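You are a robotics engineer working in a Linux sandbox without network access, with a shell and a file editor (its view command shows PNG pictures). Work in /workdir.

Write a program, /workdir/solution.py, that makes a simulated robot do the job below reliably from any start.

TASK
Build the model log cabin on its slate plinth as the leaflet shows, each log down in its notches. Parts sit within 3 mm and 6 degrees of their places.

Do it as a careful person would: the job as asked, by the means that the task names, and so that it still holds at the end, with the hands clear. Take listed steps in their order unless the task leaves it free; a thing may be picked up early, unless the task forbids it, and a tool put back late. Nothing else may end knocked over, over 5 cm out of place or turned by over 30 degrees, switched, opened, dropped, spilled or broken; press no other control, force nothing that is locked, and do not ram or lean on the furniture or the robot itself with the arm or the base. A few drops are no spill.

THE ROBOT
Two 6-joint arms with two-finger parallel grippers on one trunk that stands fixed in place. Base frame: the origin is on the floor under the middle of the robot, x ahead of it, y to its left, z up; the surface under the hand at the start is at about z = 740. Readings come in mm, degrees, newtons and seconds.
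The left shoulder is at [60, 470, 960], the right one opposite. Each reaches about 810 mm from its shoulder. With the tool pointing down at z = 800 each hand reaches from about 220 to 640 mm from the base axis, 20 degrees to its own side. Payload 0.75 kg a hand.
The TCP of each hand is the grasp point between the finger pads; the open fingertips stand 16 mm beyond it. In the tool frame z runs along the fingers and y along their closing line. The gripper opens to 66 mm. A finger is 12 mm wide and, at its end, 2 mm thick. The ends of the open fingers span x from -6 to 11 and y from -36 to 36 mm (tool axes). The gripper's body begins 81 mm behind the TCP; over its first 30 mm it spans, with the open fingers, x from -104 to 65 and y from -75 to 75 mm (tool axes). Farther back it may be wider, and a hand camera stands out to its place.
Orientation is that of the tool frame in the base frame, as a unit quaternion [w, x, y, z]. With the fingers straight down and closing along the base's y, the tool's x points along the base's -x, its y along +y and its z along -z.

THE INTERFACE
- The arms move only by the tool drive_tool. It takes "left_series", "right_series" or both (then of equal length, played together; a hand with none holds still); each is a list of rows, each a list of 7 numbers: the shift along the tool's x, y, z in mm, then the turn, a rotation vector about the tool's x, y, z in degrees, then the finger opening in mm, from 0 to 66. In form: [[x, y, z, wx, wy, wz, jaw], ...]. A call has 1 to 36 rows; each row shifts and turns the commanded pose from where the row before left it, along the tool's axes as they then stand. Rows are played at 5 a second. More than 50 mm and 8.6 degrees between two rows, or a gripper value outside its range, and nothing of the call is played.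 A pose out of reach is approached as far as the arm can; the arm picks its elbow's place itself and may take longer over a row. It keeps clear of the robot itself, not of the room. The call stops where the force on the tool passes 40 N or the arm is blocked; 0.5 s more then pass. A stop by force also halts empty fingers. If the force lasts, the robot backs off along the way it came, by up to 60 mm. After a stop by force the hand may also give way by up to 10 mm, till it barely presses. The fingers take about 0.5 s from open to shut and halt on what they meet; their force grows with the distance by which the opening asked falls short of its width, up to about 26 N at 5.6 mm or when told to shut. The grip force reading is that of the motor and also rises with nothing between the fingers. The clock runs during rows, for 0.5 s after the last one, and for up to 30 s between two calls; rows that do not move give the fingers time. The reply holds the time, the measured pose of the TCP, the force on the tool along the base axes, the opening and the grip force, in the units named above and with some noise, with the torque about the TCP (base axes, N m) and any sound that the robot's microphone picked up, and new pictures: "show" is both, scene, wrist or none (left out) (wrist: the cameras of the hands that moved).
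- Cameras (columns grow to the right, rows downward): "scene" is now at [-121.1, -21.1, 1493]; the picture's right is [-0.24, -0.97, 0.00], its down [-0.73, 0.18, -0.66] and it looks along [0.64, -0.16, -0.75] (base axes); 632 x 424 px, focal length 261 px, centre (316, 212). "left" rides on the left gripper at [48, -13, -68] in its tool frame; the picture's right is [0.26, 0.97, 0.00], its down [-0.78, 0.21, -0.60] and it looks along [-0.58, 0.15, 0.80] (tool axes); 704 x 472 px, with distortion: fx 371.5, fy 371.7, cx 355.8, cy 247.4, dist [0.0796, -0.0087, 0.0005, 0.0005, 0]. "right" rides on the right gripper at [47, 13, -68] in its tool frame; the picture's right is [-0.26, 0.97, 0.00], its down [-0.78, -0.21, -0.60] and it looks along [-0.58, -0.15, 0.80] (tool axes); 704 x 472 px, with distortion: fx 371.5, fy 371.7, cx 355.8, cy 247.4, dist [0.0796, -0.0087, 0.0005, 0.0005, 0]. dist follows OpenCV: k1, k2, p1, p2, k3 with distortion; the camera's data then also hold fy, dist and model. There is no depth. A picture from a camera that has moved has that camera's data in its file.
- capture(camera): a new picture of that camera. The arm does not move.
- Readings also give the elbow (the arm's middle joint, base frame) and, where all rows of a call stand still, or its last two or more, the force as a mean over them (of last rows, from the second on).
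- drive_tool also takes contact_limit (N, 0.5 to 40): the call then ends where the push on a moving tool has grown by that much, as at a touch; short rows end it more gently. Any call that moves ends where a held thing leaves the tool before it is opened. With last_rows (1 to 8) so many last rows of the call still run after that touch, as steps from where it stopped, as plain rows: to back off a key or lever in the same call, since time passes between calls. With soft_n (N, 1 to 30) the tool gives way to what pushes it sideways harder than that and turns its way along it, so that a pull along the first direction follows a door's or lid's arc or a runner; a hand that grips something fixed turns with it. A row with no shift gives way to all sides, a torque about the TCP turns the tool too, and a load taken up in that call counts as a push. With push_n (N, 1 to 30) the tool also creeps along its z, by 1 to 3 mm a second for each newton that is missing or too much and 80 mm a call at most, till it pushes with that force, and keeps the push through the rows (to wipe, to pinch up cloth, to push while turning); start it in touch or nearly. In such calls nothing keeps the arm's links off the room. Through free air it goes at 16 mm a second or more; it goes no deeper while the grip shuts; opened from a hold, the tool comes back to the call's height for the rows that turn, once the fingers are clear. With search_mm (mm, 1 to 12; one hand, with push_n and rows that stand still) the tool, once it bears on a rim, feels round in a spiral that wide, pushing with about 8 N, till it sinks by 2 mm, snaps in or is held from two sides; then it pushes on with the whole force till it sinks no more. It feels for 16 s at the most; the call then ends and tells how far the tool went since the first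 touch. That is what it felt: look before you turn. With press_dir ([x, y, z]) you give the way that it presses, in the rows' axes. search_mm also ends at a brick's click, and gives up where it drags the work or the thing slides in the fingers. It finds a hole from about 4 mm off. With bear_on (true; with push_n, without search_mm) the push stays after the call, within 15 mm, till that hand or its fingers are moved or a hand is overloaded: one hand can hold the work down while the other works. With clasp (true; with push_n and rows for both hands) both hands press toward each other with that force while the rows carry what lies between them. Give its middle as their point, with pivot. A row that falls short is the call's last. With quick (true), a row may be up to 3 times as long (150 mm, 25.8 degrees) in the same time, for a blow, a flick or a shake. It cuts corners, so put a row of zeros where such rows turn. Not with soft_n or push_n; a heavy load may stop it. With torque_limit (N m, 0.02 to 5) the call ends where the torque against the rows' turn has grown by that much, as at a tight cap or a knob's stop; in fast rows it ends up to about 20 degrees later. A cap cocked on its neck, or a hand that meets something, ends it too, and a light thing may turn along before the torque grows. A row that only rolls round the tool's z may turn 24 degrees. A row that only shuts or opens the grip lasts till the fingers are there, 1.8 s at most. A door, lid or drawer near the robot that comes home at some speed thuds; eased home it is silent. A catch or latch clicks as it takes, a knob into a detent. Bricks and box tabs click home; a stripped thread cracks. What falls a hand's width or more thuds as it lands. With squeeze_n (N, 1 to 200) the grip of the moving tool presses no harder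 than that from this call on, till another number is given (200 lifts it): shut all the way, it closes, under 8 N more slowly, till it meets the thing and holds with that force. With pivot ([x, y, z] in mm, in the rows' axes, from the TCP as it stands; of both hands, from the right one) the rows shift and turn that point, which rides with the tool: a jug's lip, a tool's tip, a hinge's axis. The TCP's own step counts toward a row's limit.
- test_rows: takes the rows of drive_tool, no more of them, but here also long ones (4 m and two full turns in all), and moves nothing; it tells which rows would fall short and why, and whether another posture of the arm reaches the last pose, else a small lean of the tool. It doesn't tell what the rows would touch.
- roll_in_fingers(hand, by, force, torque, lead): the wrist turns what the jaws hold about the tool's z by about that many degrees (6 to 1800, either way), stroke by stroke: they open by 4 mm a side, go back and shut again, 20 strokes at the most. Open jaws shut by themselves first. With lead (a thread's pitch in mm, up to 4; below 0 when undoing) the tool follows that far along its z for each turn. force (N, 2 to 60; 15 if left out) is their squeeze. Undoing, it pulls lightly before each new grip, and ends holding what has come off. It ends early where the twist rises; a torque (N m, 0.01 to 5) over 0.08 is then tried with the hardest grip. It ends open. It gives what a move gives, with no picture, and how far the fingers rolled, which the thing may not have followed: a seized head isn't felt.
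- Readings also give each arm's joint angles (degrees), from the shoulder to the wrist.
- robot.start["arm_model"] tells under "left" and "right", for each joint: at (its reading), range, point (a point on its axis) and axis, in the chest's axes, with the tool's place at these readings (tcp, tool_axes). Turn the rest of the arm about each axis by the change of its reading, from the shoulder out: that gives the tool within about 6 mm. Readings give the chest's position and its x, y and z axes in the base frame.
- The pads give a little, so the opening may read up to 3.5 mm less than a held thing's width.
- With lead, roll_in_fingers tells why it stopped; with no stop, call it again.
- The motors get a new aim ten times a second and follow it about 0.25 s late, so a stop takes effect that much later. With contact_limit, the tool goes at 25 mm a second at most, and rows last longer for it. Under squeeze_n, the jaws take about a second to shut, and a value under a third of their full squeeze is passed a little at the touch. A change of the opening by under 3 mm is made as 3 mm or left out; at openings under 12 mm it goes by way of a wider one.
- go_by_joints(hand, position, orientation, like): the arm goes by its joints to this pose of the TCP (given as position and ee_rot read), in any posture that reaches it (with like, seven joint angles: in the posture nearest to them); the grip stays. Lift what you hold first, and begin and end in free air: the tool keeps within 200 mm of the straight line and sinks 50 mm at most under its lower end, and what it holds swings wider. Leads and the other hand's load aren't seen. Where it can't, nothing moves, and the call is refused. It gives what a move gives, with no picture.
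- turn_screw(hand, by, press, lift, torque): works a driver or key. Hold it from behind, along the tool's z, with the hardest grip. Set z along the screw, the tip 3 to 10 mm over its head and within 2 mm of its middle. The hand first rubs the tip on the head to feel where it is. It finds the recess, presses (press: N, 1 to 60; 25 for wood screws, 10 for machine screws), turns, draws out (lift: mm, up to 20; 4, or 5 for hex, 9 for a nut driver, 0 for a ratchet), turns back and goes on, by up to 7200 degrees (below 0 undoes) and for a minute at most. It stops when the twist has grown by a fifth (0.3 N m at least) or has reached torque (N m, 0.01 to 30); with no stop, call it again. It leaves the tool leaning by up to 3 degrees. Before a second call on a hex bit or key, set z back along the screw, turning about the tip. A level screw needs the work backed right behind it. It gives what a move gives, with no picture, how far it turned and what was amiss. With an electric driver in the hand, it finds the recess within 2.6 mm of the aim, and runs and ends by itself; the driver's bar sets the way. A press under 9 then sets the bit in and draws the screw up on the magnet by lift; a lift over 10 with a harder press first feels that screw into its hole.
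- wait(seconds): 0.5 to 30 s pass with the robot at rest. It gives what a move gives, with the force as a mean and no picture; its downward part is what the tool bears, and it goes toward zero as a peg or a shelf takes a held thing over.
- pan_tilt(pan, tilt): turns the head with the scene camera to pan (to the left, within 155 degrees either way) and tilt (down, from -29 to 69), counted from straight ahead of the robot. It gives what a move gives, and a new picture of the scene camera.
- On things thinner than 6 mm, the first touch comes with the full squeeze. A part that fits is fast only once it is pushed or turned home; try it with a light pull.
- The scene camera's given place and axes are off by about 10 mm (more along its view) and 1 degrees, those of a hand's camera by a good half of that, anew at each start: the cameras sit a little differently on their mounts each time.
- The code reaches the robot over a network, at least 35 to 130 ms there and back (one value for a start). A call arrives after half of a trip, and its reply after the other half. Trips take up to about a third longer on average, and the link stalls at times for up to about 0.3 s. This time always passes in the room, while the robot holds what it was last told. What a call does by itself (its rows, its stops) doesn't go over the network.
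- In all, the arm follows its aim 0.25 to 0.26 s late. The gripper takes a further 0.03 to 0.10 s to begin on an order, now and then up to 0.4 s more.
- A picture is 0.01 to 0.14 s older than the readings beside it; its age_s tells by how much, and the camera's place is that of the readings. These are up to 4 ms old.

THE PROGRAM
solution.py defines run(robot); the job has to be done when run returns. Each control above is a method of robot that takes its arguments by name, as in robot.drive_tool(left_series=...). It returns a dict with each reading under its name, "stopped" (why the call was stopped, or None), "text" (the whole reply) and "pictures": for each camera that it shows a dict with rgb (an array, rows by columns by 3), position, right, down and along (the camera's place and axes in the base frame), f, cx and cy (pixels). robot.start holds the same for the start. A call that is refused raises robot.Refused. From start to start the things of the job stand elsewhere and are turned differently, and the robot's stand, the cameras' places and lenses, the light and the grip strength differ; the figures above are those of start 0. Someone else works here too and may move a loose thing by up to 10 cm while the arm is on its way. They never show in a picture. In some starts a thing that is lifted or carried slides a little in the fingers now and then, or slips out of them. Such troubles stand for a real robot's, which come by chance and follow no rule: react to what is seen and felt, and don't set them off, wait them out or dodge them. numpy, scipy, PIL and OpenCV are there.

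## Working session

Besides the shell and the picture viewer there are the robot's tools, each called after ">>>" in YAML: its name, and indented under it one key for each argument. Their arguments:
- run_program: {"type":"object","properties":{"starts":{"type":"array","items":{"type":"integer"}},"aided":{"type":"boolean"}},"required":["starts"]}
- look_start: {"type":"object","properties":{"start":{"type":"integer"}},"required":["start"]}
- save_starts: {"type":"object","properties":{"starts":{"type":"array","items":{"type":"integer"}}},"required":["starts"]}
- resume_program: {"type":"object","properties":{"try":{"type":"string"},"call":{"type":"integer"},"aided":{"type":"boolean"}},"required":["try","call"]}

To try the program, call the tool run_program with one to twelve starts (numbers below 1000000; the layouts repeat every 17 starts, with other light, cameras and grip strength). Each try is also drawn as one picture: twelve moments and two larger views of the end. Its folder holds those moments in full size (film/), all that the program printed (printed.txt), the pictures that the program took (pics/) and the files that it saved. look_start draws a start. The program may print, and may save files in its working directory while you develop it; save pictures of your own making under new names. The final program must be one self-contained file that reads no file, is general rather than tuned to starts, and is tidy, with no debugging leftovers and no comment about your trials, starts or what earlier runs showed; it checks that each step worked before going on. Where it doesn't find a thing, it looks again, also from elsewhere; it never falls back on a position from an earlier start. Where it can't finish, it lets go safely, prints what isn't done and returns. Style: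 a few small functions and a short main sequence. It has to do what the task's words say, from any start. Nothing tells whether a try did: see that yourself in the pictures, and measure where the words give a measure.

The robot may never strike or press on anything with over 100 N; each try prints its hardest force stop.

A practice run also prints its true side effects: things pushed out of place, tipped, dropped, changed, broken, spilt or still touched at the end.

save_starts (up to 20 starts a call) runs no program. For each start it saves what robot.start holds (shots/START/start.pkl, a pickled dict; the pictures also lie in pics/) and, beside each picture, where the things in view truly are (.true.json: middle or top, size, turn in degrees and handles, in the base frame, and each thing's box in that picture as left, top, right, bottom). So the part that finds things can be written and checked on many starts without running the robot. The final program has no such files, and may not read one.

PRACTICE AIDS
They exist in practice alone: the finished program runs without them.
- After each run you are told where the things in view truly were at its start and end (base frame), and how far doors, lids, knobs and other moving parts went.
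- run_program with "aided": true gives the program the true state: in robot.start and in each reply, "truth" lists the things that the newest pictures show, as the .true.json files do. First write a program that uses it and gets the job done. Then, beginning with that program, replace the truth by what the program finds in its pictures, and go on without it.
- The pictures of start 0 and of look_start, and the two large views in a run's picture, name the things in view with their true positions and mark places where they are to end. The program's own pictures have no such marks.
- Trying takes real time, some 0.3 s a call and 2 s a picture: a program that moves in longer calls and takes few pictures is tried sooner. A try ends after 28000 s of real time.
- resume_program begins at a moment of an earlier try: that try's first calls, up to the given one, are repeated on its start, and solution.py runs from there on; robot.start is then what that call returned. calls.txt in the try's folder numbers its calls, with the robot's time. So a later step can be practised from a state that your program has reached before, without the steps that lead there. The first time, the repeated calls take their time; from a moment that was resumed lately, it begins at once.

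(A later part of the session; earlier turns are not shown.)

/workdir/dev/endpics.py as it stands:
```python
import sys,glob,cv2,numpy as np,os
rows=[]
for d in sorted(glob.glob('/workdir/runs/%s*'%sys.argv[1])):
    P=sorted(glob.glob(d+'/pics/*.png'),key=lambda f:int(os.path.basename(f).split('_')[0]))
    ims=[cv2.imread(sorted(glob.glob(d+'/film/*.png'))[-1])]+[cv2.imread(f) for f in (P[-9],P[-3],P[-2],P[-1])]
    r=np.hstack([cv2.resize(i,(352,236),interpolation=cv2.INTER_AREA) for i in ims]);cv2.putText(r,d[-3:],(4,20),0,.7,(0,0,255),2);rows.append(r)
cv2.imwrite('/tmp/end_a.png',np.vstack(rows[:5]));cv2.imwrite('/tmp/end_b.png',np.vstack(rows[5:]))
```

View /tmp/end.png

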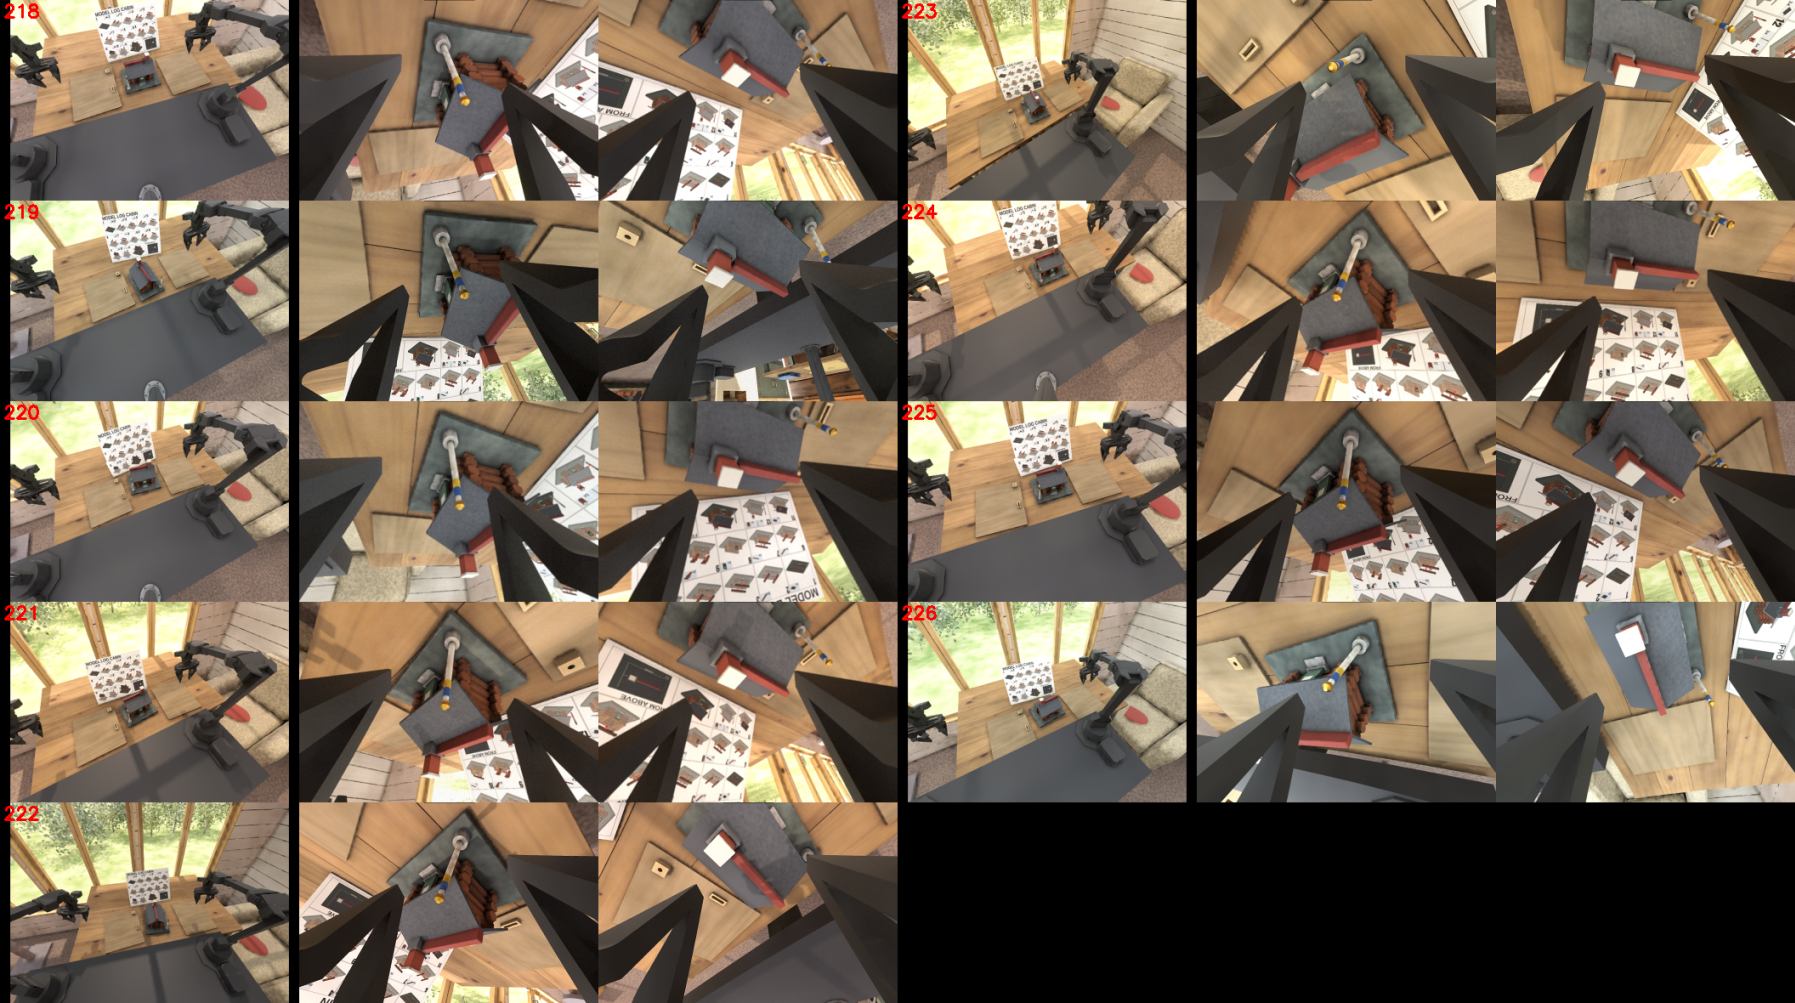

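>>> run_program:
  starts: [227,228,229,230,231,232,233,234]
  aided: false

```text
start 227: the program ran to its end; ended at 2121 s after 1847 calls; force stops 0; side effects: none; picture: runs/050_start227/film.png
truly, at the start (base frame, mm): cabin plinth middle [404.0, -131.0, 757.0], turned 86.0 degrees; short log middle [274.0, -352.0, 759.0], turned -88.0 degrees; long log middle [271.0, 278.0, 759.0], turned -94.0 degrees; short log middle [326.0, -350.0, 759.0], turned -88.0 degrees; long log middle [312.0, 330.0, 759.0], turned 83.0 degrees; short log middle [378.0, -348.0, 759.0], turned -88.0 degrees; long log middle [375.0, 270.0, 759.0], turned -94.0 degrees; short log middle [430.0, -347.0, 759.0], turned -88.0 degrees; long log middle [426.0, 266.0, 759.0], turned -94.0 degrees; short log middle [482.0, -345.0, 759.0], turned -88.0 degrees; long log middle [478.0, 262.0, 759.0], turned -94.0 degrees; short log middle [534.0, -343.0, 759.0], turned -88.0 degrees; long log middle [576.0, 310.0, 757.0], turned -63.0 degrees; gable middle [280.0, -506.0, 772.0], turned -88.0 degrees; gable middle [332.0, -504.0, 772.0], turned -88.0 degrees; long log middle [391.0, 146.0, 759.0], turned -4.0 degrees
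truly, at the end (base frame, mm): cabin plinth middle [404.0, -131.0, 757.0], turned 86.0 degrees; short log middle [388.0, -188.0, 806.0], turned 176.0 degrees; long log middle [432.0, -134.0, 816.0], turned 86.0 degrees; short log middle [388.0, -188.0, 767.0], turned 176.0 degrees; long log middle [432.0, -134.0, 797.0], turned 86.0 degrees; long log middle [352.0, -128.0, 777.0], turned -94.0 degrees; short log middle [388.0, -188.0, 787.0], turned 176.0 degrees; long log middle [352.0, -128.0, 797.0], turned -94.0 degrees; gable middle [388.0, -188.0, 839.0], turned -4.0 degrees; long log middle [432.0, -133.0, 777.0], turned 86.0 degrees; cabin roof middle [392.0, -130.0, 857.0], turned 86.0 degrees; toy chimney middle [396.0, -78.0, 899.0], turned 86.0 degrees; toy flagpole middle [470.0, -233.0, 823.0], turned -84.0 degrees; short log board middle [407.0, -424.0, 744.0], turned -88.0 degrees; long log board middle [396.0, 209.0, 754.0], turned -94.0 degrees
The cabin is built.

start 228: the program ran to its end; ended at 2562 s after 2128 calls; force stops 0; side effects: none; picture: runs/050_start228/film.png
truly, at the start (base frame, mm): cabin plinth middle [371.0, -173.0, 757.0], turned 4.0 degrees; short log middle [230.0, -388.0, 759.0], turned -90.0 degrees; long log middle [225.0, 198.0, 759.0], turned -89.0 degrees; short log middle [282.0, -388.0, 759.0], turned -90.0 degrees; long log middle [275.0, 279.0, 759.0], turned 92.0 degrees; short log middle [334.0, -388.0, 759.0], turned -90.0 degrees; long log middle [329.0, 201.0, 759.0], turned -89.0 degrees; short log middle [386.0, -388.0, 759.0], turned -90.0 degrees; long log middle [381.0, 202.0, 759.0], turned -89.0 degrees; short log middle [438.0, -388.0, 759.0], turned -90.0 degrees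; long log middle [433.0, 203.0, 759.0], turned -89.0 degrees; short log middle [490.0, -388.0, 759.0], turned -90.0 degrees; long log middle [557.0, 219.0, 750.0], turned 85.0 degrees; gable middle [230.0, -542.0, 772.0], turned -90.0 degrees; gable middle [282.0, -542.0, 772.0], turned -90.0 degrees; long log middle [418.0, 94.0, 759.0], turned -179.0 degrees
truly, at the end (base frame, mm): cabin plinth middle [371.0, -173.0, 757.0], turned 4.0 degrees; short log middle [312.0, -166.0, 806.0], turned -85.0 degrees; long log middle [367.0, -120.0, 777.0], turned -176.0 degrees; long log middle [367.0, -121.0, 816.0], turned 4.0 degrees; long log middle [367.0, -121.0, 797.0], turned 5.0 degrees; long log middle [373.0, -201.0, 797.0], turned 5.0 degrees; short log middle [313.0, -165.0, 767.0], turned -86.0 degrees; long log middle [370.0, -160.0, 851.0], turned -176.0 degrees; short log middle [312.0, -165.0, 787.0], turned -86.0 degrees; long log middle [373.0, -201.0, 816.0], turned 4.0 degrees; gable middle [312.0, -165.0, 839.0], turned 94.0 degrees; long log middle [373.0, -201.0, 777.0], turned -176.0 degrees; cabin roof middle [370.0, -161.0, 857.0], turned 4.0 degrees; toy chimney middle [422.0, -157.0, 899.0], turned -176.0 degrees; toy flagpole middle [280.0, -252.0, 823.0], turned -62.0 degrees; short log board middle [360.0, -465.0, 744.0], turned -90.0 degrees
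Trouble: the left hand lost its part
Trouble: the right hand lost its part
The cabin is built.

start 229: the program ran to its end; ended at 2237 s after 1883 calls; force stops 0; side effects: none; picture: runs/050_start229/film.png
truly, at the start (base frame, mm): cabin plinth middle [415.0, -318.0, 757.0], turned -81.0 degrees; short log middle [244.0, -471.0, 759.0], turned -87.0 degrees; long log middle [211.0, 63.0, 759.0], turned -90.0 degrees; short log middle [282.0, -538.0, 759.0], turned -90.0 degrees; long log middle [263.0, 63.0, 759.0], turned -90.0 degrees; short log middle [334.0, -538.0, 759.0], turned -90.0 degrees; long log middle [315.0, 63.0, 759.0], turned -90.0 degrees; short log middle [386.0, -538.0, 759.0], turned -90.0 degrees; long log middle [367.0, 62.0, 759.0], turned -90.0 degrees; short log middle [438.0, -538.0, 759.0], turned -90.0 degrees; long log middle [419.0, 62.0, 759.0], turned -90.0 degrees; short log middle [490.0, -538.0, 759.0], turned -90.0 degrees; long log middle [480.0, 130.0, 759.0], turned -78.0 degrees; gable middle [230.0, -692.0, 772.0], turned -90.0 degrees; gable middle [311.0, -686.0, 772.0], turned 82.0 degrees; long log middle [295.0, -59.0, 759.0], turned 2.0 degrees
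truly, at the end (base frame, mm): cabin plinth middle [415.0, -318.0, 757.0], turned -81.0 degrees; short log middle [417.0, -259.0, 806.0], turned 9.0 degrees; long log middle [428.0, -316.0, 851.0], turned -81.0 degrees; short log middle [435.0, -373.0, 806.0], turned 9.0 degrees; long log middle [387.0, -321.0, 777.0], turned -81.0 degrees; short log middle [419.0, -259.0, 787.0], turned 9.0 degrees; long log middle [466.0, -309.0, 797.0], turned -81.0 degrees; short log middle [436.0, -373.0, 767.0], turned 9.0 degrees; long log middle [387.0, -322.0, 797.0], turned -81.0 degrees; short log middle [418.0, -258.0, 767.0], turned 9.0 degrees; long log middle [466.0, -309.0, 816.0], turned -81.0 degrees; short log middle [436.0, -373.0, 787.0], turned 9.0 degrees; long log middle [387.0, -322.0, 816.0], turned 99.0 degrees; gable middle [418.0, -259.0, 839.0], turned -171.0 degrees; long log middle [467.0, -309.0, 777.0], turned 98.0 degrees; toy door middle [369.0, -325.0, 786.0], turned 99.0 degrees
Trouble: the right hand lost its part
The cabin is built.

start 230: the program ran to its end; ended at 3305 s after 2570 calls; force stops 0; side effects: none; picture: runs/050_start230/film.png
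truly, at the start (base frame, mm): cabin plinth middle [401.0, -227.0, 757.0], turned -86.0 degrees; short log middle [230.0, -438.0, 759.0], turned -90.0 degrees; long log middle [218.0, 160.0, 759.0], turned -88.0 degrees; short log middle [282.0, -438.0, 759.0], turned -90.0 degrees; long log middle [270.0, 162.0, 759.0], turned -88.0 degrees; short log middle [334.0, -438.0, 759.0], turned -90.0 degrees; long log middle [322.0, 165.0, 759.0], turned -88.0 degrees; short log middle [386.0, -438.0, 759.0], turned -90.0 degrees; long log middle [374.0, 167.0, 759.0], turned -88.0 degrees; short log middle [438.0, -438.0, 759.0], turned -90.0 degrees; long log middle [418.0, 228.0, 759.0], turned -82.0 degrees; short log middle [490.0, -438.0, 759.0], turned -90.0 degrees; long log middle [478.0, 171.0, 759.0], turned -88.0 degrees; gable middle [230.0, -592.0, 772.0], turned -90.0 degrees; gable middle [282.0, -592.0, 772.0], turned -90.0 degrees; long log middle [354.0, 44.0, 759.0], turned 2.0 degrees
truly, at the end (base frame, mm): cabin plinth middle [401.0, -227.0, 757.0], turned -86.0 degrees; short log middle [410.0, -168.0, 806.0], turned -176.0 degrees; long log middle [373.0, -229.0, 797.0], turned -87.0 degrees; short log middle [417.0, -284.0, 806.0], turned -175.0 degrees; long log middle [373.0, -228.0, 777.0], turned -86.0 degrees; short log middle [417.0, -284.0, 767.0], turned -176.0 degrees; long log middle [453.0, -223.0, 797.0], turned -87.0 degrees; short log middle [409.0, -168.0, 767.0], turned -176.0 degrees; long log middle [454.0, -223.0, 816.0], turned -86.0 degrees; short log middle [417.0, -284.0, 787.0], turned -176.0 degrees; long log middle [374.0, -229.0, 816.0], turned 94.0 degrees; short log middle [409.0, -169.0, 787.0], turned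 -176.0 degrees; long log middle [414.0, -226.0, 851.0], turned 94.0 degrees; gable middle [417.0, -284.0, 839.0], turned 4.0 degrees; gable middle [409.0, -168.0, 839.0], turned -176.0 degrees; long log middle [453.0, -223.0, 777.0], turned 94.0 degrees
Trouble: the roof is not where it was
Trouble: a flagpole is out of place
Trouble: the flagpole is not where it was
Trouble: a flagpole is out of place
Trouble: the flagpole is not where it was
The cabin is built.

start 231: the program ran to its end; ended at 2169 s after 1920 calls; force stops 0; side effects: none; picture: runs/050_start231/film.png
truly, at the start (base frame, mm): cabin plinth middle [462.0, -230.0, 757.0], turned -92.0 degrees; short log middle [326.0, -445.0, 759.0], turned -91.0 degrees; long log middle [327.0, 143.0, 759.0], turned -89.0 degrees; short log middle [378.0, -446.0, 759.0], turned -91.0 degrees; long log middle [379.0, 144.0, 759.0], turned -89.0 degrees; short log middle [430.0, -447.0, 759.0], turned -91.0 degrees; long log middle [431.0, 144.0, 759.0], turned -89.0 degrees; short log middle [482.0, -449.0, 759.0], turned -91.0 degrees; long log middle [483.0, 145.0, 759.0], turned -89.0 degrees; short log middle [534.0, -450.0, 759.0], turned -91.0 degrees; long log middle [524.0, 175.0, 759.0], turned 90.0 degrees; short log middle [586.0, -451.0, 759.0], turned -91.0 degrees; long log middle [587.0, 146.0, 759.0], turned -89.0 degrees; gable middle [323.0, -599.0, 772.0], turned -91.0 degrees; gable middle [375.0, -600.0, 772.0], turned -91.0 degrees; long log middle [486.0, 10.0, 759.0], turned -173.0 degrees
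truly, at the end (base frame, mm): cabin plinth middle [462.0, -230.0, 757.0], turned -92.0 degrees; short log middle [472.0, -287.0, 767.0], turned 178.0 degrees; long log middle [514.0, -232.0, 777.0], turned -92.0 degrees; short log middle [477.0, -172.0, 767.0], turned 178.0 degrees; long log middle [514.0, -231.0, 797.0], turned 87.0 degrees; short log middle [471.0, -288.0, 787.0], turned 178.0 degrees; long log middle [434.0, -229.0, 777.0], turned -92.0 degrees; short log middle [476.0, -172.0, 787.0], turned 178.0 degrees; long log middle [434.0, -228.0, 797.0], turned 87.0 degrees; short log middle [472.0, -287.0, 806.0], turned 178.0 degrees; long log middle [514.0, -231.0, 816.0], turned 88.0 degrees; short log middle [476.0, -172.0, 806.0], turned 178.0 degrees; long log middle [434.0, -228.0, 816.0], turned -92.0 degrees; gable middle [472.0, -288.0, 839.0], turned -2.0 degrees; gable middle [476.0, -172.0, 839.0], turned -2.0 degrees; long log middle [474.0, -230.0, 851.0], turned 88.0 degrees
The cabin is built.

start 232: the program ran to its end; ended at 2055 s after 1773 calls; force stops 0; side effects: none; picture: runs/050_start232/film.png
truly, at the start (base frame, mm): cabin plinth middle [409.0, -223.0, 757.0], turned -169.0 degrees; short log middle [280.0, -438.0, 759.0], turned -90.0 degrees; long log middle [262.0, 171.0, 759.0], turned -90.0 degrees; short log middle [332.0, -438.0, 759.0], turned -90.0 degrees; long log middle [314.0, 171.0, 759.0], turned -90.0 degrees; short log middle [384.0, -438.0, 759.0], turned -90.0 degrees; long log middle [366.0, 170.0, 759.0], turned -90.0 degrees; short log middle [436.0, -438.0, 759.0], turned -90.0 degrees; long log middle [418.0, 170.0, 759.0], turned -90.0 degrees; short log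 middle [488.0, -438.0, 759.0], turned -90.0 degrees; long log middle [470.0, 170.0, 759.0], turned -90.0 degrees; short log middle [540.0, -438.0, 759.0], turned -90.0 degrees; long log middle [580.0, 166.0, 750.0], turned 82.0 degrees; gable middle [280.0, -592.0, 772.0], turned -90.0 degrees; gable middle [332.0, -592.0, 772.0], turned -90.0 degrees; long log middle [391.0, 48.0, 759.0], turned 0.0 degrees
truly, at the end (base frame, mm): cabin plinth middle [409.0, -223.0, 757.0], turned -169.0 degrees; short log middle [468.0, -225.0, 806.0], turned -79.0 degrees; long log middle [418.0, -275.0, 797.0], turned 11.0 degrees; short log middle [354.0, -246.0, 806.0], turned -79.0 degrees; long log middle [403.0, -197.0, 777.0], turned -170.0 degrees; short log middle [354.0, -246.0, 767.0], turned -80.0 degrees; long log middle [403.0, -196.0, 797.0], turned -169.0 degrees; short log middle [468.0, -225.0, 767.0], turned -80.0 degrees; long log middle [419.0, -274.0, 816.0], turned 11.0 degrees; short log middle [354.0, -246.0, 787.0], turned -79.0 degrees; long log middle [403.0, -195.0, 816.0], turned -169.0 degrees; short log middle [468.0, -224.0, 787.0], turned -79.0 degrees; gable middle [468.0, -224.0, 839.0], turned -79.0 degrees; long log middle [418.0, -275.0, 777.0], turned -169.0 degrees; toy door middle [400.0, -177.0, 786.0], turned -169.0 degrees; cabin roof middle [412.0, -235.0, 857.0], turned -169.0 degrees
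The cabin is built.

start 233: the program ran to its end; ended at 2020 s after 1764 calls; force stops 0; side effects: none; picture: runs/050_start233/film.png
truly, at the start (base frame, mm): cabin plinth middle [473.0, -310.0, 757.0], turned -95.0 degrees; short log middle [324.0, -535.0, 759.0], turned -91.0 degrees; long log middle [324.0, 88.0, 759.0], turned -92.0 degrees; short log middle [376.0, -536.0, 759.0], turned -91.0 degrees; long log middle [376.0, 86.0, 759.0], turned -92.0 degrees; short log middle [428.0, -536.0, 759.0], turned -91.0 degrees; long log middle [428.0, 84.0, 759.0], turned -92.0 degrees; short log middle [480.0, -537.0, 759.0], turned -91.0 degrees; long log middle [480.0, 82.0, 759.0], turned -92.0 degrees; short log middle [532.0, -538.0, 759.0], turned -91.0 degrees; long log middle [532.0, 79.0, 759.0], turned -92.0 degrees; short log middle [584.0, -538.0, 759.0], turned -91.0 degrees; long log middle [627.0, 75.0, 757.0], turned 56.0 degrees; gable middle [322.0, -689.0, 772.0], turned -91.0 degrees; gable middle [374.0, -690.0, 772.0], turned -91.0 degrees; long log middle [481.0, -38.0, 759.0], turned -174.0 degrees
truly, at the end (base frame, mm): cabin plinth middle [473.0, -310.0, 757.0], turned -95.0 degrees; short log middle [490.0, -253.0, 806.0], turned -4.0 degrees; long log middle [524.0, -313.0, 777.0], turned -95.0 degrees; short log middle [480.0, -368.0, 767.0], turned -5.0 degrees; long log middle [445.0, -307.0, 777.0], turned -95.0 degrees; short log middle [490.0, -253.0, 767.0], turned -5.0 degrees; long log middle [445.0, -307.0, 797.0], turned -95.0 degrees; short log middle [480.0, -368.0, 787.0], turned -5.0 degrees; long log middle [525.0, -314.0, 816.0], turned -95.0 degrees; short log middle [489.0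, -252.0, 787.0], turned -4.0 degrees; long log middle [445.0, -308.0, 816.0], turned 85.0 degrees; short log middle [480.0, -368.0, 806.0], turned -5.0 degrees; long log middle [485.0, -311.0, 851.0], turned -95.0 degrees; gable middle [490.0, -253.0, 839.0], turned 175.0 degrees; long log middle [524.0, -313.0, 797.0], turned -95.0 degrees; toy door middle [427.0, -306.0, 786.0], turned -95.0 degrees
The cabin is built.

start 234: the program ran to its end; ended at 2094 s after 1804 calls; force stops 0; side effects: none; picture: runs/050_start234/film.png
truly, at the start (base frame, mm): cabin plinth middle [398.0, -229.0, 757.0], turned -91.0 degrees; short log middle [230.0, -438.0, 759.0], turned -90.0 degrees; long log middle [210.0, 176.0, 759.0], turned -91.0 degrees; short log middle [282.0, -438.0, 759.0], turned -90.0 degrees; long log middle [263.0, 218.0, 759.0], turned 100.0 degrees; short log middle [334.0, -438.0, 759.0], turned -90.0 degrees; long log middle [314.0, 174.0, 759.0], turned -91.0 degrees; short log middle [386.0, -438.0, 759.0], turned -90.0 degrees; long log middle [366.0, 173.0, 759.0], turned -91.0 degrees; short log middle [438.0, -438.0, 759.0], turned -90.0 degrees; long log middle [418.0, 172.0, 759.0], turned -91.0 degrees; short log middle [490.0, -438.0, 759.0], turned -90.0 degrees; long log middle [470.0, 171.0, 759.0], turned -91.0 degrees; gable middle [230.0, -592.0, 772.0], turned -90.0 degrees; gable middle [282.0, -592.0, 772.0], turned -90.0 degrees; long log middle [381.0, 50.0, 759.0], turned 172.0 degrees
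truly, at the end (base frame, mm): cabin plinth middle [398.0, -229.0, 757.0], turned -91.0 degrees; short log middle [412.0, -171.0, 806.0], turned 179.0 degrees; long log middle [410.0, -231.0, 851.0], turned 88.0 degrees; short log middle [409.0, -287.0, 806.0], turned 178.0 degrees; long log middle [370.0, -228.0, 797.0], turned 89.0 degrees; short log middle [412.0, -171.0, 787.0], turned 179.0 degrees; long log middle [371.0, -229.0, 777.0], turned -92.0 degrees; short log middle [409.0, -288.0, 787.0], turned 179.0 degrees; long log middle [450.0, -230.0, 797.0], turned -91.0 degrees; short log middle [410.0, -287.0, 767.0], turned 179.0 degrees; long log middle [451.0, -230.0, 816.0], turned 88.0 degrees; short log middle [413.0, -171.0, 767.0], turned 179.0 degrees; long log middle [370.0, -228.0, 816.0], turned -91.0 degrees; gable middle [413.0, -172.0, 839.0], turned -2.0 degrees; long log middle [451.0, -230.0, 777.0], turned -92.0 degrees; toy door middle [352.0, -228.0, 786.0], turned -91.0 degrees
The cabin is built.
```

```bash
cd /workdir; md5sum solution.py dev/final_049.py; python dev/endpics.py 050; ls runs | grep 050; cat dev/ends.py | head -60
```

```text
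cf30191e617b6755687e3f6432e8b9d5  solution.py
cf30191e617b6755687e3f6432e8b9d5  dev/final_049.py
050_start227
050_start228
050_start229
050_start230
050_start231
050_start232
050_start233
050_start234
import numpy as np
seats=[]
for c in range(1,7):
    for s in (1,-1): seats.append(('S',58*s,0,756.65+9.95*c,90,180) if c%2 else ('L',0,40.15*s,756.65+9.95*c,0,180))
seats+=[('D',0,-58.7,786,0,180),('G',58,0,839.4,90,180),('G',-58,0,839.4,90,180),('L',0,0,851,0,180),('R',0,0,857.4,0,360),('C',52,0,899.6,0,90),('F',-97.1,-84.4,823,0,1)]
for l in open('/workdir/dev/ends.txt'):
    n,rest=l.split(' ',1);T=[t.split() for t in rest.split(';')];T=[(t[0],*map(float,t[1:])) for t in T]
    _,px,py,_,yaw=T[0];a=np.radians(yaw);R=np.array([[np.cos(a),np.sin(a),0],[-np.sin(a),np.cos(a),0],[0,0,1]]);out={}
    for k,x,y,z,w in T[1:]:
        e,i=min((np.linalg.norm(R@[x-px,y-py,z]-[s[1],s[2]+12.3,s[3]]),i) for i,s in enumerate(seats) if s[0]==k)
        p=seats[i][5];assert i not in out;out[i]=e,abs((w-yaw-seats[i][4]+p/2)%p-p/2)
    print(n,' '.join('%.1f'%out[i][0] if i in out else ' - ' for i in range(19)),'| max %.1f mm, %d deg'%tuple(np.max(list(out.values()),0)))
```

View /tmp/end_a.png

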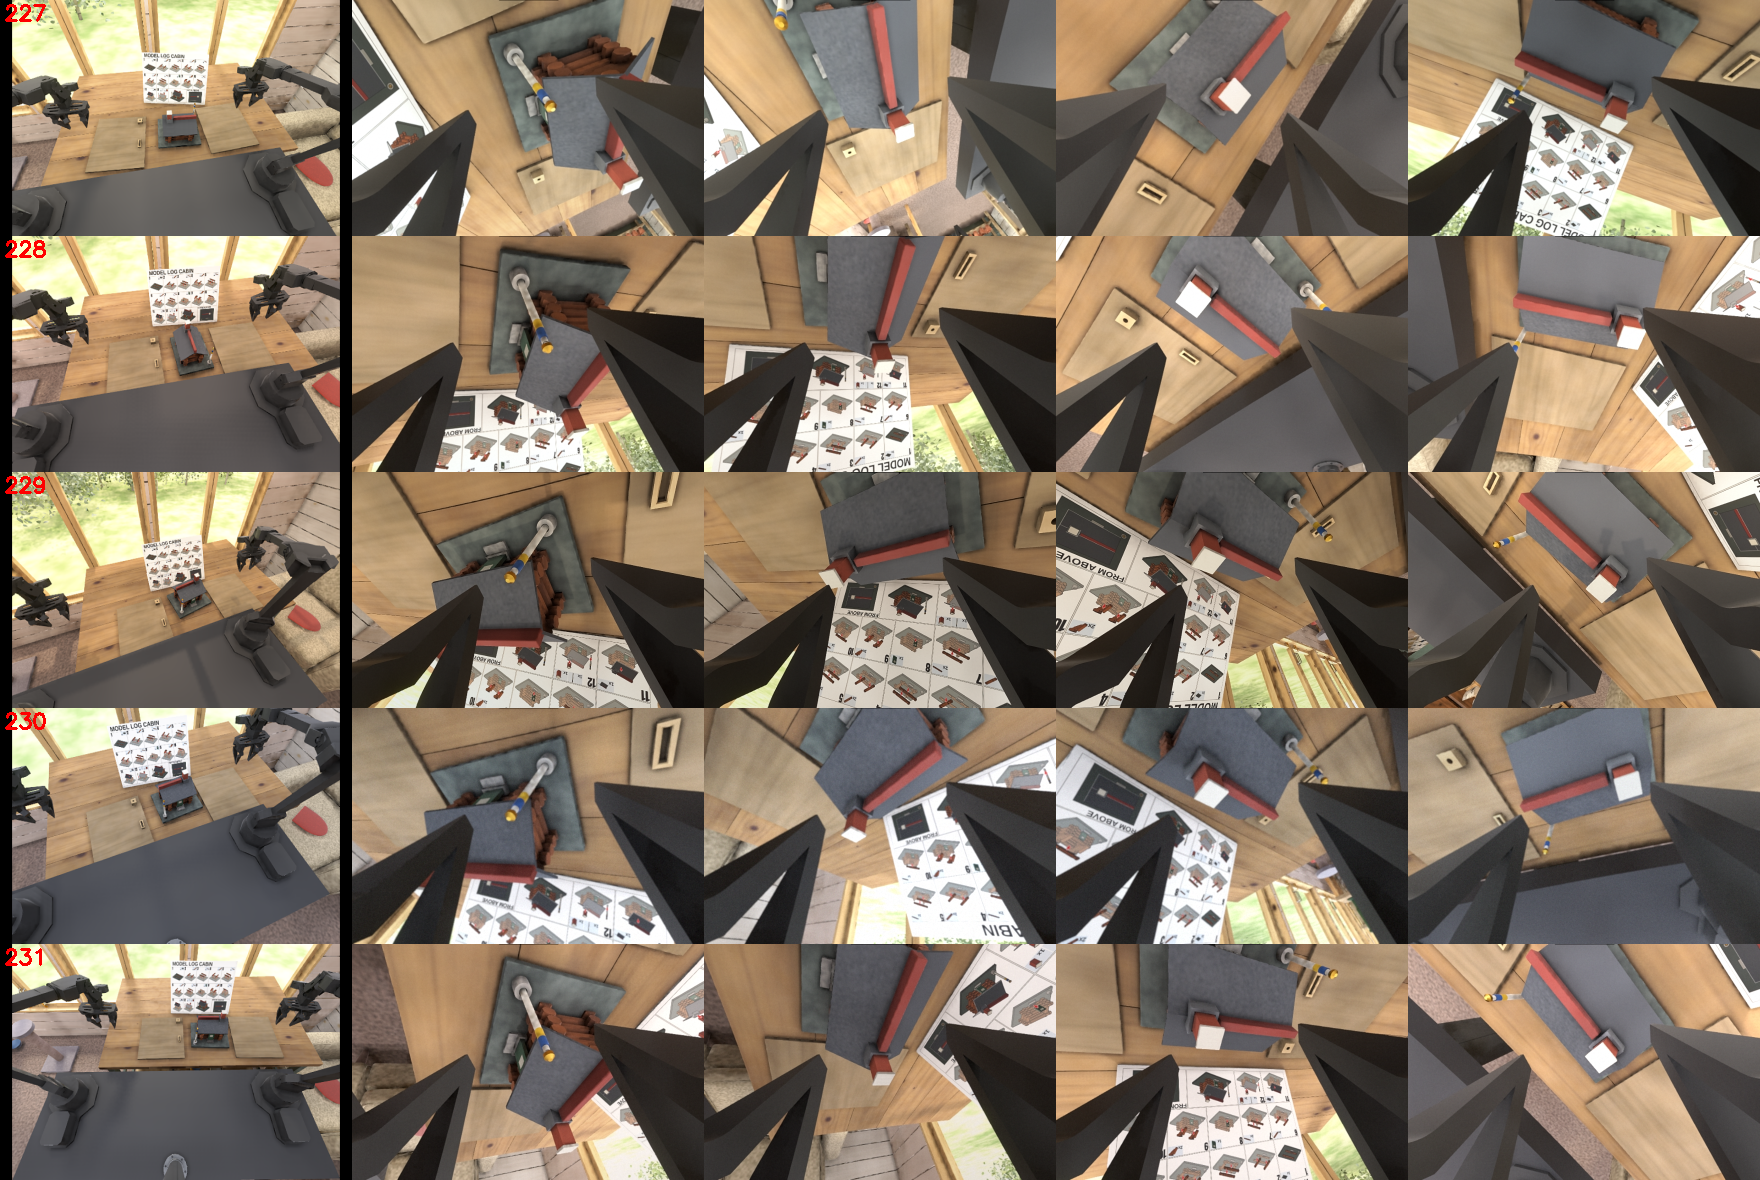

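View /tmp/end_b.png

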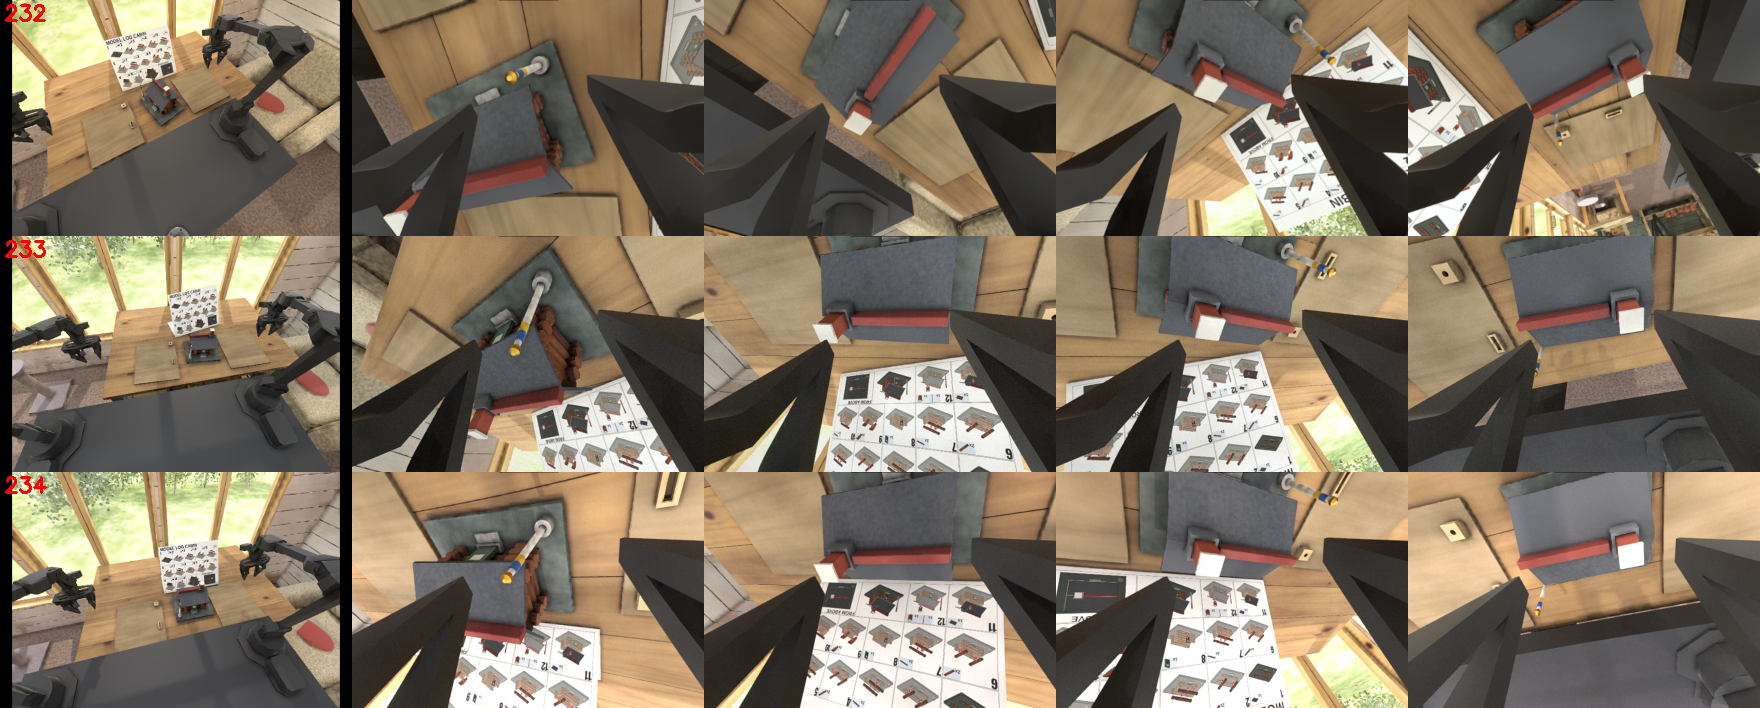

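```bash
cd /workdir; for d in runs/050_*; do echo "== $d"; ls $d | tr '\n' ' '; echo; tail -n 12 $d/printed.txt; done; cut -c1-60 dev/ends.txt; cat dev/endpics.py
```

```text
== runs/050_start227
calls.txt film film.png pics printed.txt solution.py 
The cabin is built.
== runs/050_start228
calls.txt film film.png pics printed.txt solution.py 
Trouble: the left hand lost its part
Trouble: the right hand lost its part
The cabin is built.
== runs/050_start229
calls.txt film film.png pics printed.txt solution.py 
Trouble: the right hand lost its part
The cabin is built.
== runs/050_start230
calls.txt film film.png pics printed.txt solution.py 
Trouble: the roof is not where it was
Trouble: a flagpole is out of place
Trouble: the flagpole is not where it was
Trouble: a flagpole is out of place
Trouble: the flagpole is not where it was
The cabin is built.
== runs/050_start231
calls.txt film film.png pics printed.txt solution.py 
The cabin is built.
== runs/050_start232
calls.txt film film.png pics printed.txt solution.py 
The cabin is built.
== runs/050_start233
calls.txt film film.png pics printed.txt solution.py 
The cabin is built.
== runs/050_start234
calls.txt film film.png pics printed.txt solution.py 
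The cabin is built.
200 P 398 -229 757 -91; S 412 -171 806 179; L 411 -230 851 8
201 P 427 -117 757 -88; L 479 -115 777 92; L 479 -115 797 -8
202 P 382 -184 757 6; S 322 -179 806 -84; L 376 -133 777 -17
203 P 447 -214 757 -97; S 466 -157 806 173; L 419 -210 777 -
204 P 436 -211 757 -85; S 443 -153 806 -175; L 408 -213 777 
205 P 416 -189 757 -5; S 359 -173 806 85; L 419 -137 777 175
206 P 451 -311 757 174; S 507 -328 806 84; L 453 -283 777 17
207 P 379 -323 757 -91; S 393 -266 806 179; L 351 -322 797 -
208 P 431 -220 757 -89; S 441 -162 806 -179; L 403 -220 777 
209 P 395 -306 757 96; S 389 -364 787 5; L 384 -306 851 -85;
210 P 404 -131 757 86; S 388 -188 806 176; L 352 -128 816 -9
211 P 371 -173 757 4; S 313 -165 806 -86; L 367 -121 777 -17
212 P 415 -318 757 -81; S 418 -259 787 8; L 466 -310 797 -82
213 P 401 -227 757 -86; S 409 -168 806 -176; L 374 -229 797 
214 P 462 -230 757 -92; S 472 -288 767 178; L 514 -231 777 -
215 P 409 -223 757 -169; S 468 -224 806 -79; L 404 -196 797 
216 P 473 -310 757 -95; S 489 -253 806 -5; L 524 -314 777 -9
217 P 398 -229 757 -91; S 412 -171 806 179; L 410 -229 851 8
218 P 427 -117 757 -88; L 478 -115 777 92; S 440 -175 806 -1
219 P 382 -184 757 6; S 323 -178 806 -84; L 376 -132 777 -17
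220 P 447 -215 757 -97; S 465 -159 806 173; L 498 -221 797 -
221 P 436 -211 757 -85; S 443 -153 806 -174; L 408 -214 777 
222 P 416 -189 757 -5; S 359 -173 806 85; L 420 -137 777 175
223 P 450 -311 757 174; S 507 -330 806 84; L 453 -284 777 17
224 P 379 -323 757 -91; S 393 -265 806 -2; L 351 -323 797 -9
225 P 431 -220 757 -89; S 442 -162 787 -179; L 483 -219 777 
226 P 395 -306 757 96; S 389 -363 806 6; L 423 -302 777 -84;
import sys,glob,cv2,numpy as np,os
rows=[]
for d in sorted(glob.glob('/workdir/runs/%s*'%sys.argv[1])):
    P=sorted(glob.glob(d+'/pics/*.png'),key=lambda f:int(os.path.basename(f).split('_')[0]))
    ims=[cv2.imread(sorted(glob.glob(d+'/film/*.png'))[-1])]+[cv2.imread(f) for f in (P[-9],P[-3],P[-2],P[-1])]
    r=np.hstack([cv2.resize(i,(352,236),interpolation=cv2.INTER_AREA) for i in ims]);cv2.putText(r,d[-3:],(4,20),0,.7,(0,0,255),2);rows.append(r)
cv2.imwrite('/tmp/end_a.png',np.vstack(rows[:5]));cv2.imwrite('/tmp/end_b.png',np.vstack(rows[5:]))
```

View /workdir/runs/050_start230/film.png

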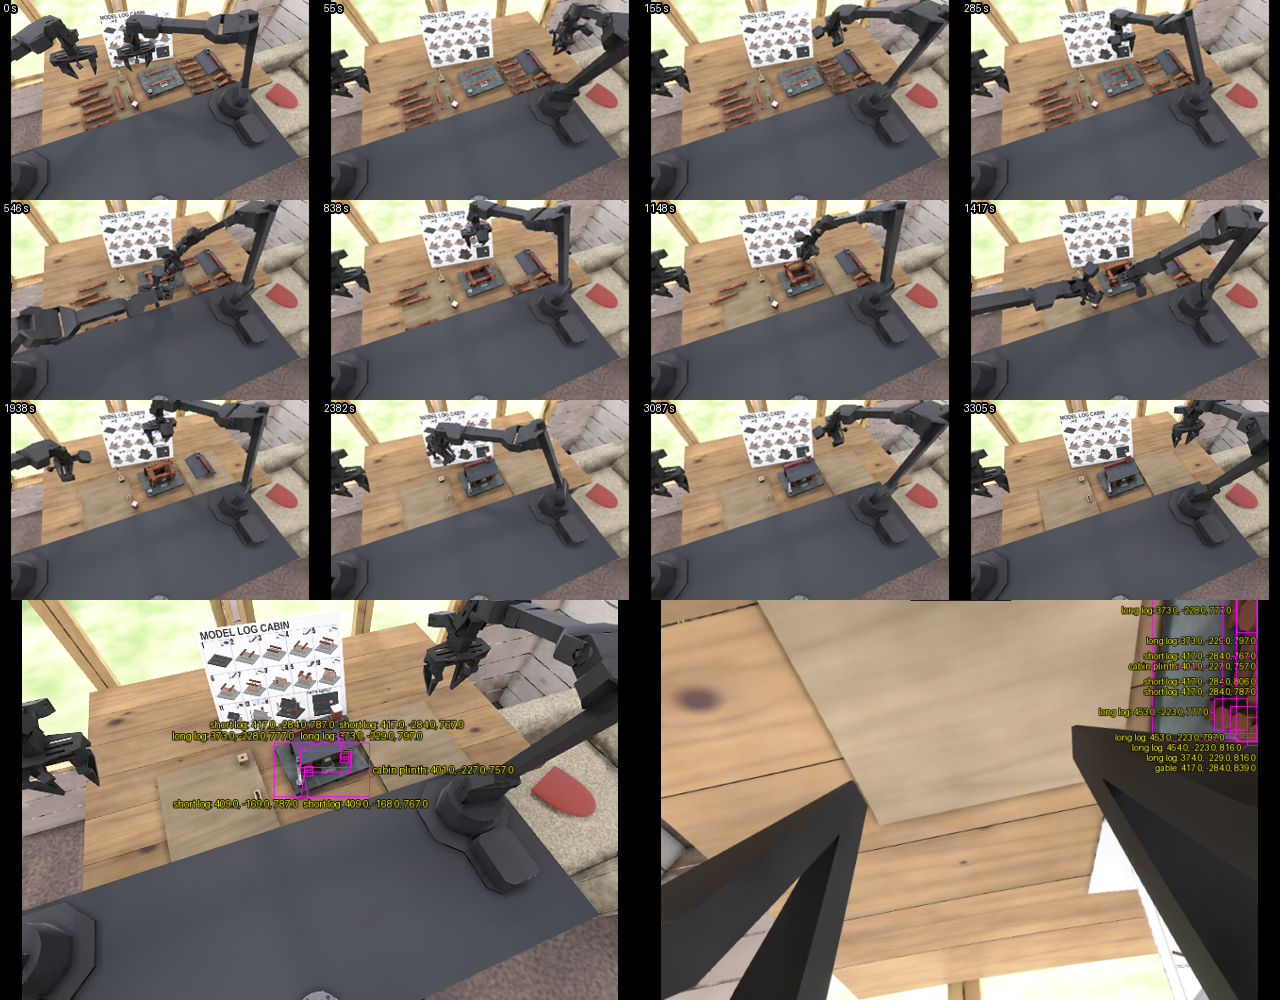

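```bash
cd /workdir; ls runs/050_start230/film; python -c "
import cv2,glob
print(cv2.imread('runs/050_start230/film.png').shape)
for f in sorted(glob.glob('runs/050_start230/film/*.png')): print(f,cv2.imread(f).shape)
"; grep '^213' dev/ends.txt; python dev/ends.py | tail -n 18; for d in runs/050_*; do md5sum $d/solution.py; done; grep -nE "open\(|imread|imwrite|np\.load|pickle|truth" solution.py
```

```text
00_0s.png
01_55s.png
02_155s.png
03_285s.png
04_546s.png
05_838s.png
06_1148s.png
07_1417s.png
08_1938s.png
09_2382s.png
10_3087s.png
11_3305s.png
(1000, 1280, 3)
runs/050_start230/film/00_0s.png (400, 640, 3)
runs/050_start230/film/01_55s.png (400, 640, 3)
runs/050_start230/film/02_155s.png (400, 640, 3)
runs/050_start230/film/03_285s.png (400, 640, 3)
runs/050_start230/film/04_546s.png (400, 640, 3)
runs/050_start230/film/05_838s.png (400, 640, 3)
runs/050_start230/film/06_1148s.png (400, 640, 3)
runs/050_start230/film/07_1417s.png (400, 640, 3)
runs/050_start230/film/08_1938s.png (400, 640, 3)
runs/050_start230/film/09_2382s.png (400, 640, 3)
runs/050_start230/film/10_3087s.png (400, 640, 3)
runs/050_start230/film/11_3305s.png (400, 640, 3)
213 P 401 -227 757 -86; S 409 -168 806 -176; L 374 -229 797 -86; S 418 -284 806 -176; L 374 -228 777 -86; S 418 -283 767 -176; L 454 -222 797 -86; S 410 -168 767 -176; L 454 -223 816 95; S 418 -284 787 -175; L 374 -229 816 94; S 410 -168 787 -176; G 418 -283 839 4; G 410 -168 839 -176; L 453 -223 777 94; D 355 -230 786 -86
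209 1.5 1.1 0.7 0.5 0.8 1.1 0.7 0.6 0.8 1.3 1.7 0.5 0.2 0.8  -  1.8  -   -   -  | max 1.8 mm, 1 deg
210 1.1 0.8 1.0 0.9 0.9 0.8 0.9 0.6  -  0.5 0.8 0.4  -   -  0.5  -  1.0 1.9 0.2 | max 1.9 mm, 0 deg
211 0.8 0.9 0.7 0.9  -  0.9 0.9 0.6  -  0.9 0.6 0.4  -   -  0.5 0.3 1.3 0.6 0.7 | max 1.3 mm, 1 deg
212 1.4 1.2 1.9 1.7 1.4 0.5 1.0 1.5  -  1.0 0.5 1.5 0.3  -  2.0 1.3 0.9  -   -  | max 2.0 mm, 1 deg
213 1.3 0.9 0.7 1.3 0.8 1.0 1.6 1.0 0.8 0.5 0.8 0.9 0.4 1.3 0.9  -   -   -   -  | max 1.6 mm, 1 deg
214 0.6 0.9 1.0 1.1 1.4 1.7 0.7 1.2 1.9 1.6 1.0 1.1  -  0.6 0.7 0.8  -   -   -  | max 1.9 mm, 1 deg
215 0.6 0.5 1.2 0.9 1.9 1.7 1.2 0.7 1.3 0.5 1.2 1.5 0.6 0.6 0.5  -   -   -   -  | max 1.9 mm, 1 deg
216 1.0 1.4 1.4 0.8  -  1.4 2.1 0.7 0.5 1.4 1.6 0.7 1.2 1.0 0.6 0.3  -   -   -  | max 2.1 mm, 1 deg
217 1.4 0.6 0.6 0.7 1.8 0.6 1.2 0.8 0.5 0.8 1.1 1.0 0.4  -  0.8 0.4  -   -   -  | max 1.8 mm, 1 deg
218 1.0 0.6 1.5 1.1 0.8 0.7 1.1 1.2 1.5  -  0.6 0.4 0.7  -   -   -  1.5 1.9 0.7 | max 1.9 mm, 1 deg
219 0.6 1.2 0.7 0.8  -  0.5 0.8 0.9  -  0.4 0.6 0.5  -   -  1.6 0.8 1.5 1.0 0.1 | max 1.6 mm, 1 deg
220 0.4 1.3 0.6 0.7 0.5 0.6 1.3 0.9 1.1 1.3 1.8 0.8 0.7  -  1.1  -  0.7  -   -  | max 1.8 mm, 1 deg
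221 1.1 1.0 0.7 0.8 1.1 0.6 0.7 0.7 1.1 1.0 0.7 1.0 1.0  -  1.2 0.8  -   -   -  | max 1.2 mm, 1 deg
222 0.5 0.6 0.8 0.7 1.0 1.4 1.5 0.8  -  1.4 1.4 0.7  -   -  1.4 0.3 1.2 1.3  -  | max 1.5 mm, 1 deg
223 1.1 0.8  -  0.8 1.4 0.8  -  0.9 1.3 1.0  -  1.3 0.2 1.3 0.8  -  1.5 1.2 0.5 | max 1.5 mm, 1 deg
224 0.5 0.8 0.6 0.7 1.0 1.2 0.7 0.8 0.5 0.8 1.2 0.6 0.4  -  1.9 1.1  -   -   -  | max 1.9 mm, 1 deg
225 0.6 0.5 0.6 0.7 1.0 0.6 0.7 0.8  -  0.9 1.1 0.6 0.4  -  0.5 0.7 0.5  -   -  | max 1.1 mm, 0 deg
226 1.5 1.6 1.3 1.2 0.8 1.1 1.6 1.3 0.8 2.0  -  0.5 0.2 1.5  -  1.3 1.4  -   -  | max 2.0 mm, 1 deg
cf30191e617b6755687e3f6432e8b9d5  runs/050_start227/solution.py
cf30191e617b6755687e3f6432e8b9d5  runs/050_start228/solution.py
cf30191e617b6755687e3f6432e8b9d5  runs/050_start229/solution.py
cf30191e617b6755687e3f6432e8b9d5  runs/050_start230/solution.py
cf30191e617b6755687e3f6432e8b9d5  runs/050_start231/solution.py
cf30191e617b6755687e3f6432e8b9d5  runs/050_start232/solution.py
cf30191e617b6755687e3f6432e8b9d5  runs/050_start233/solution.py
cf30191e617b6755687e3f6432e8b9d5  runs/050_start234/solution.py
```

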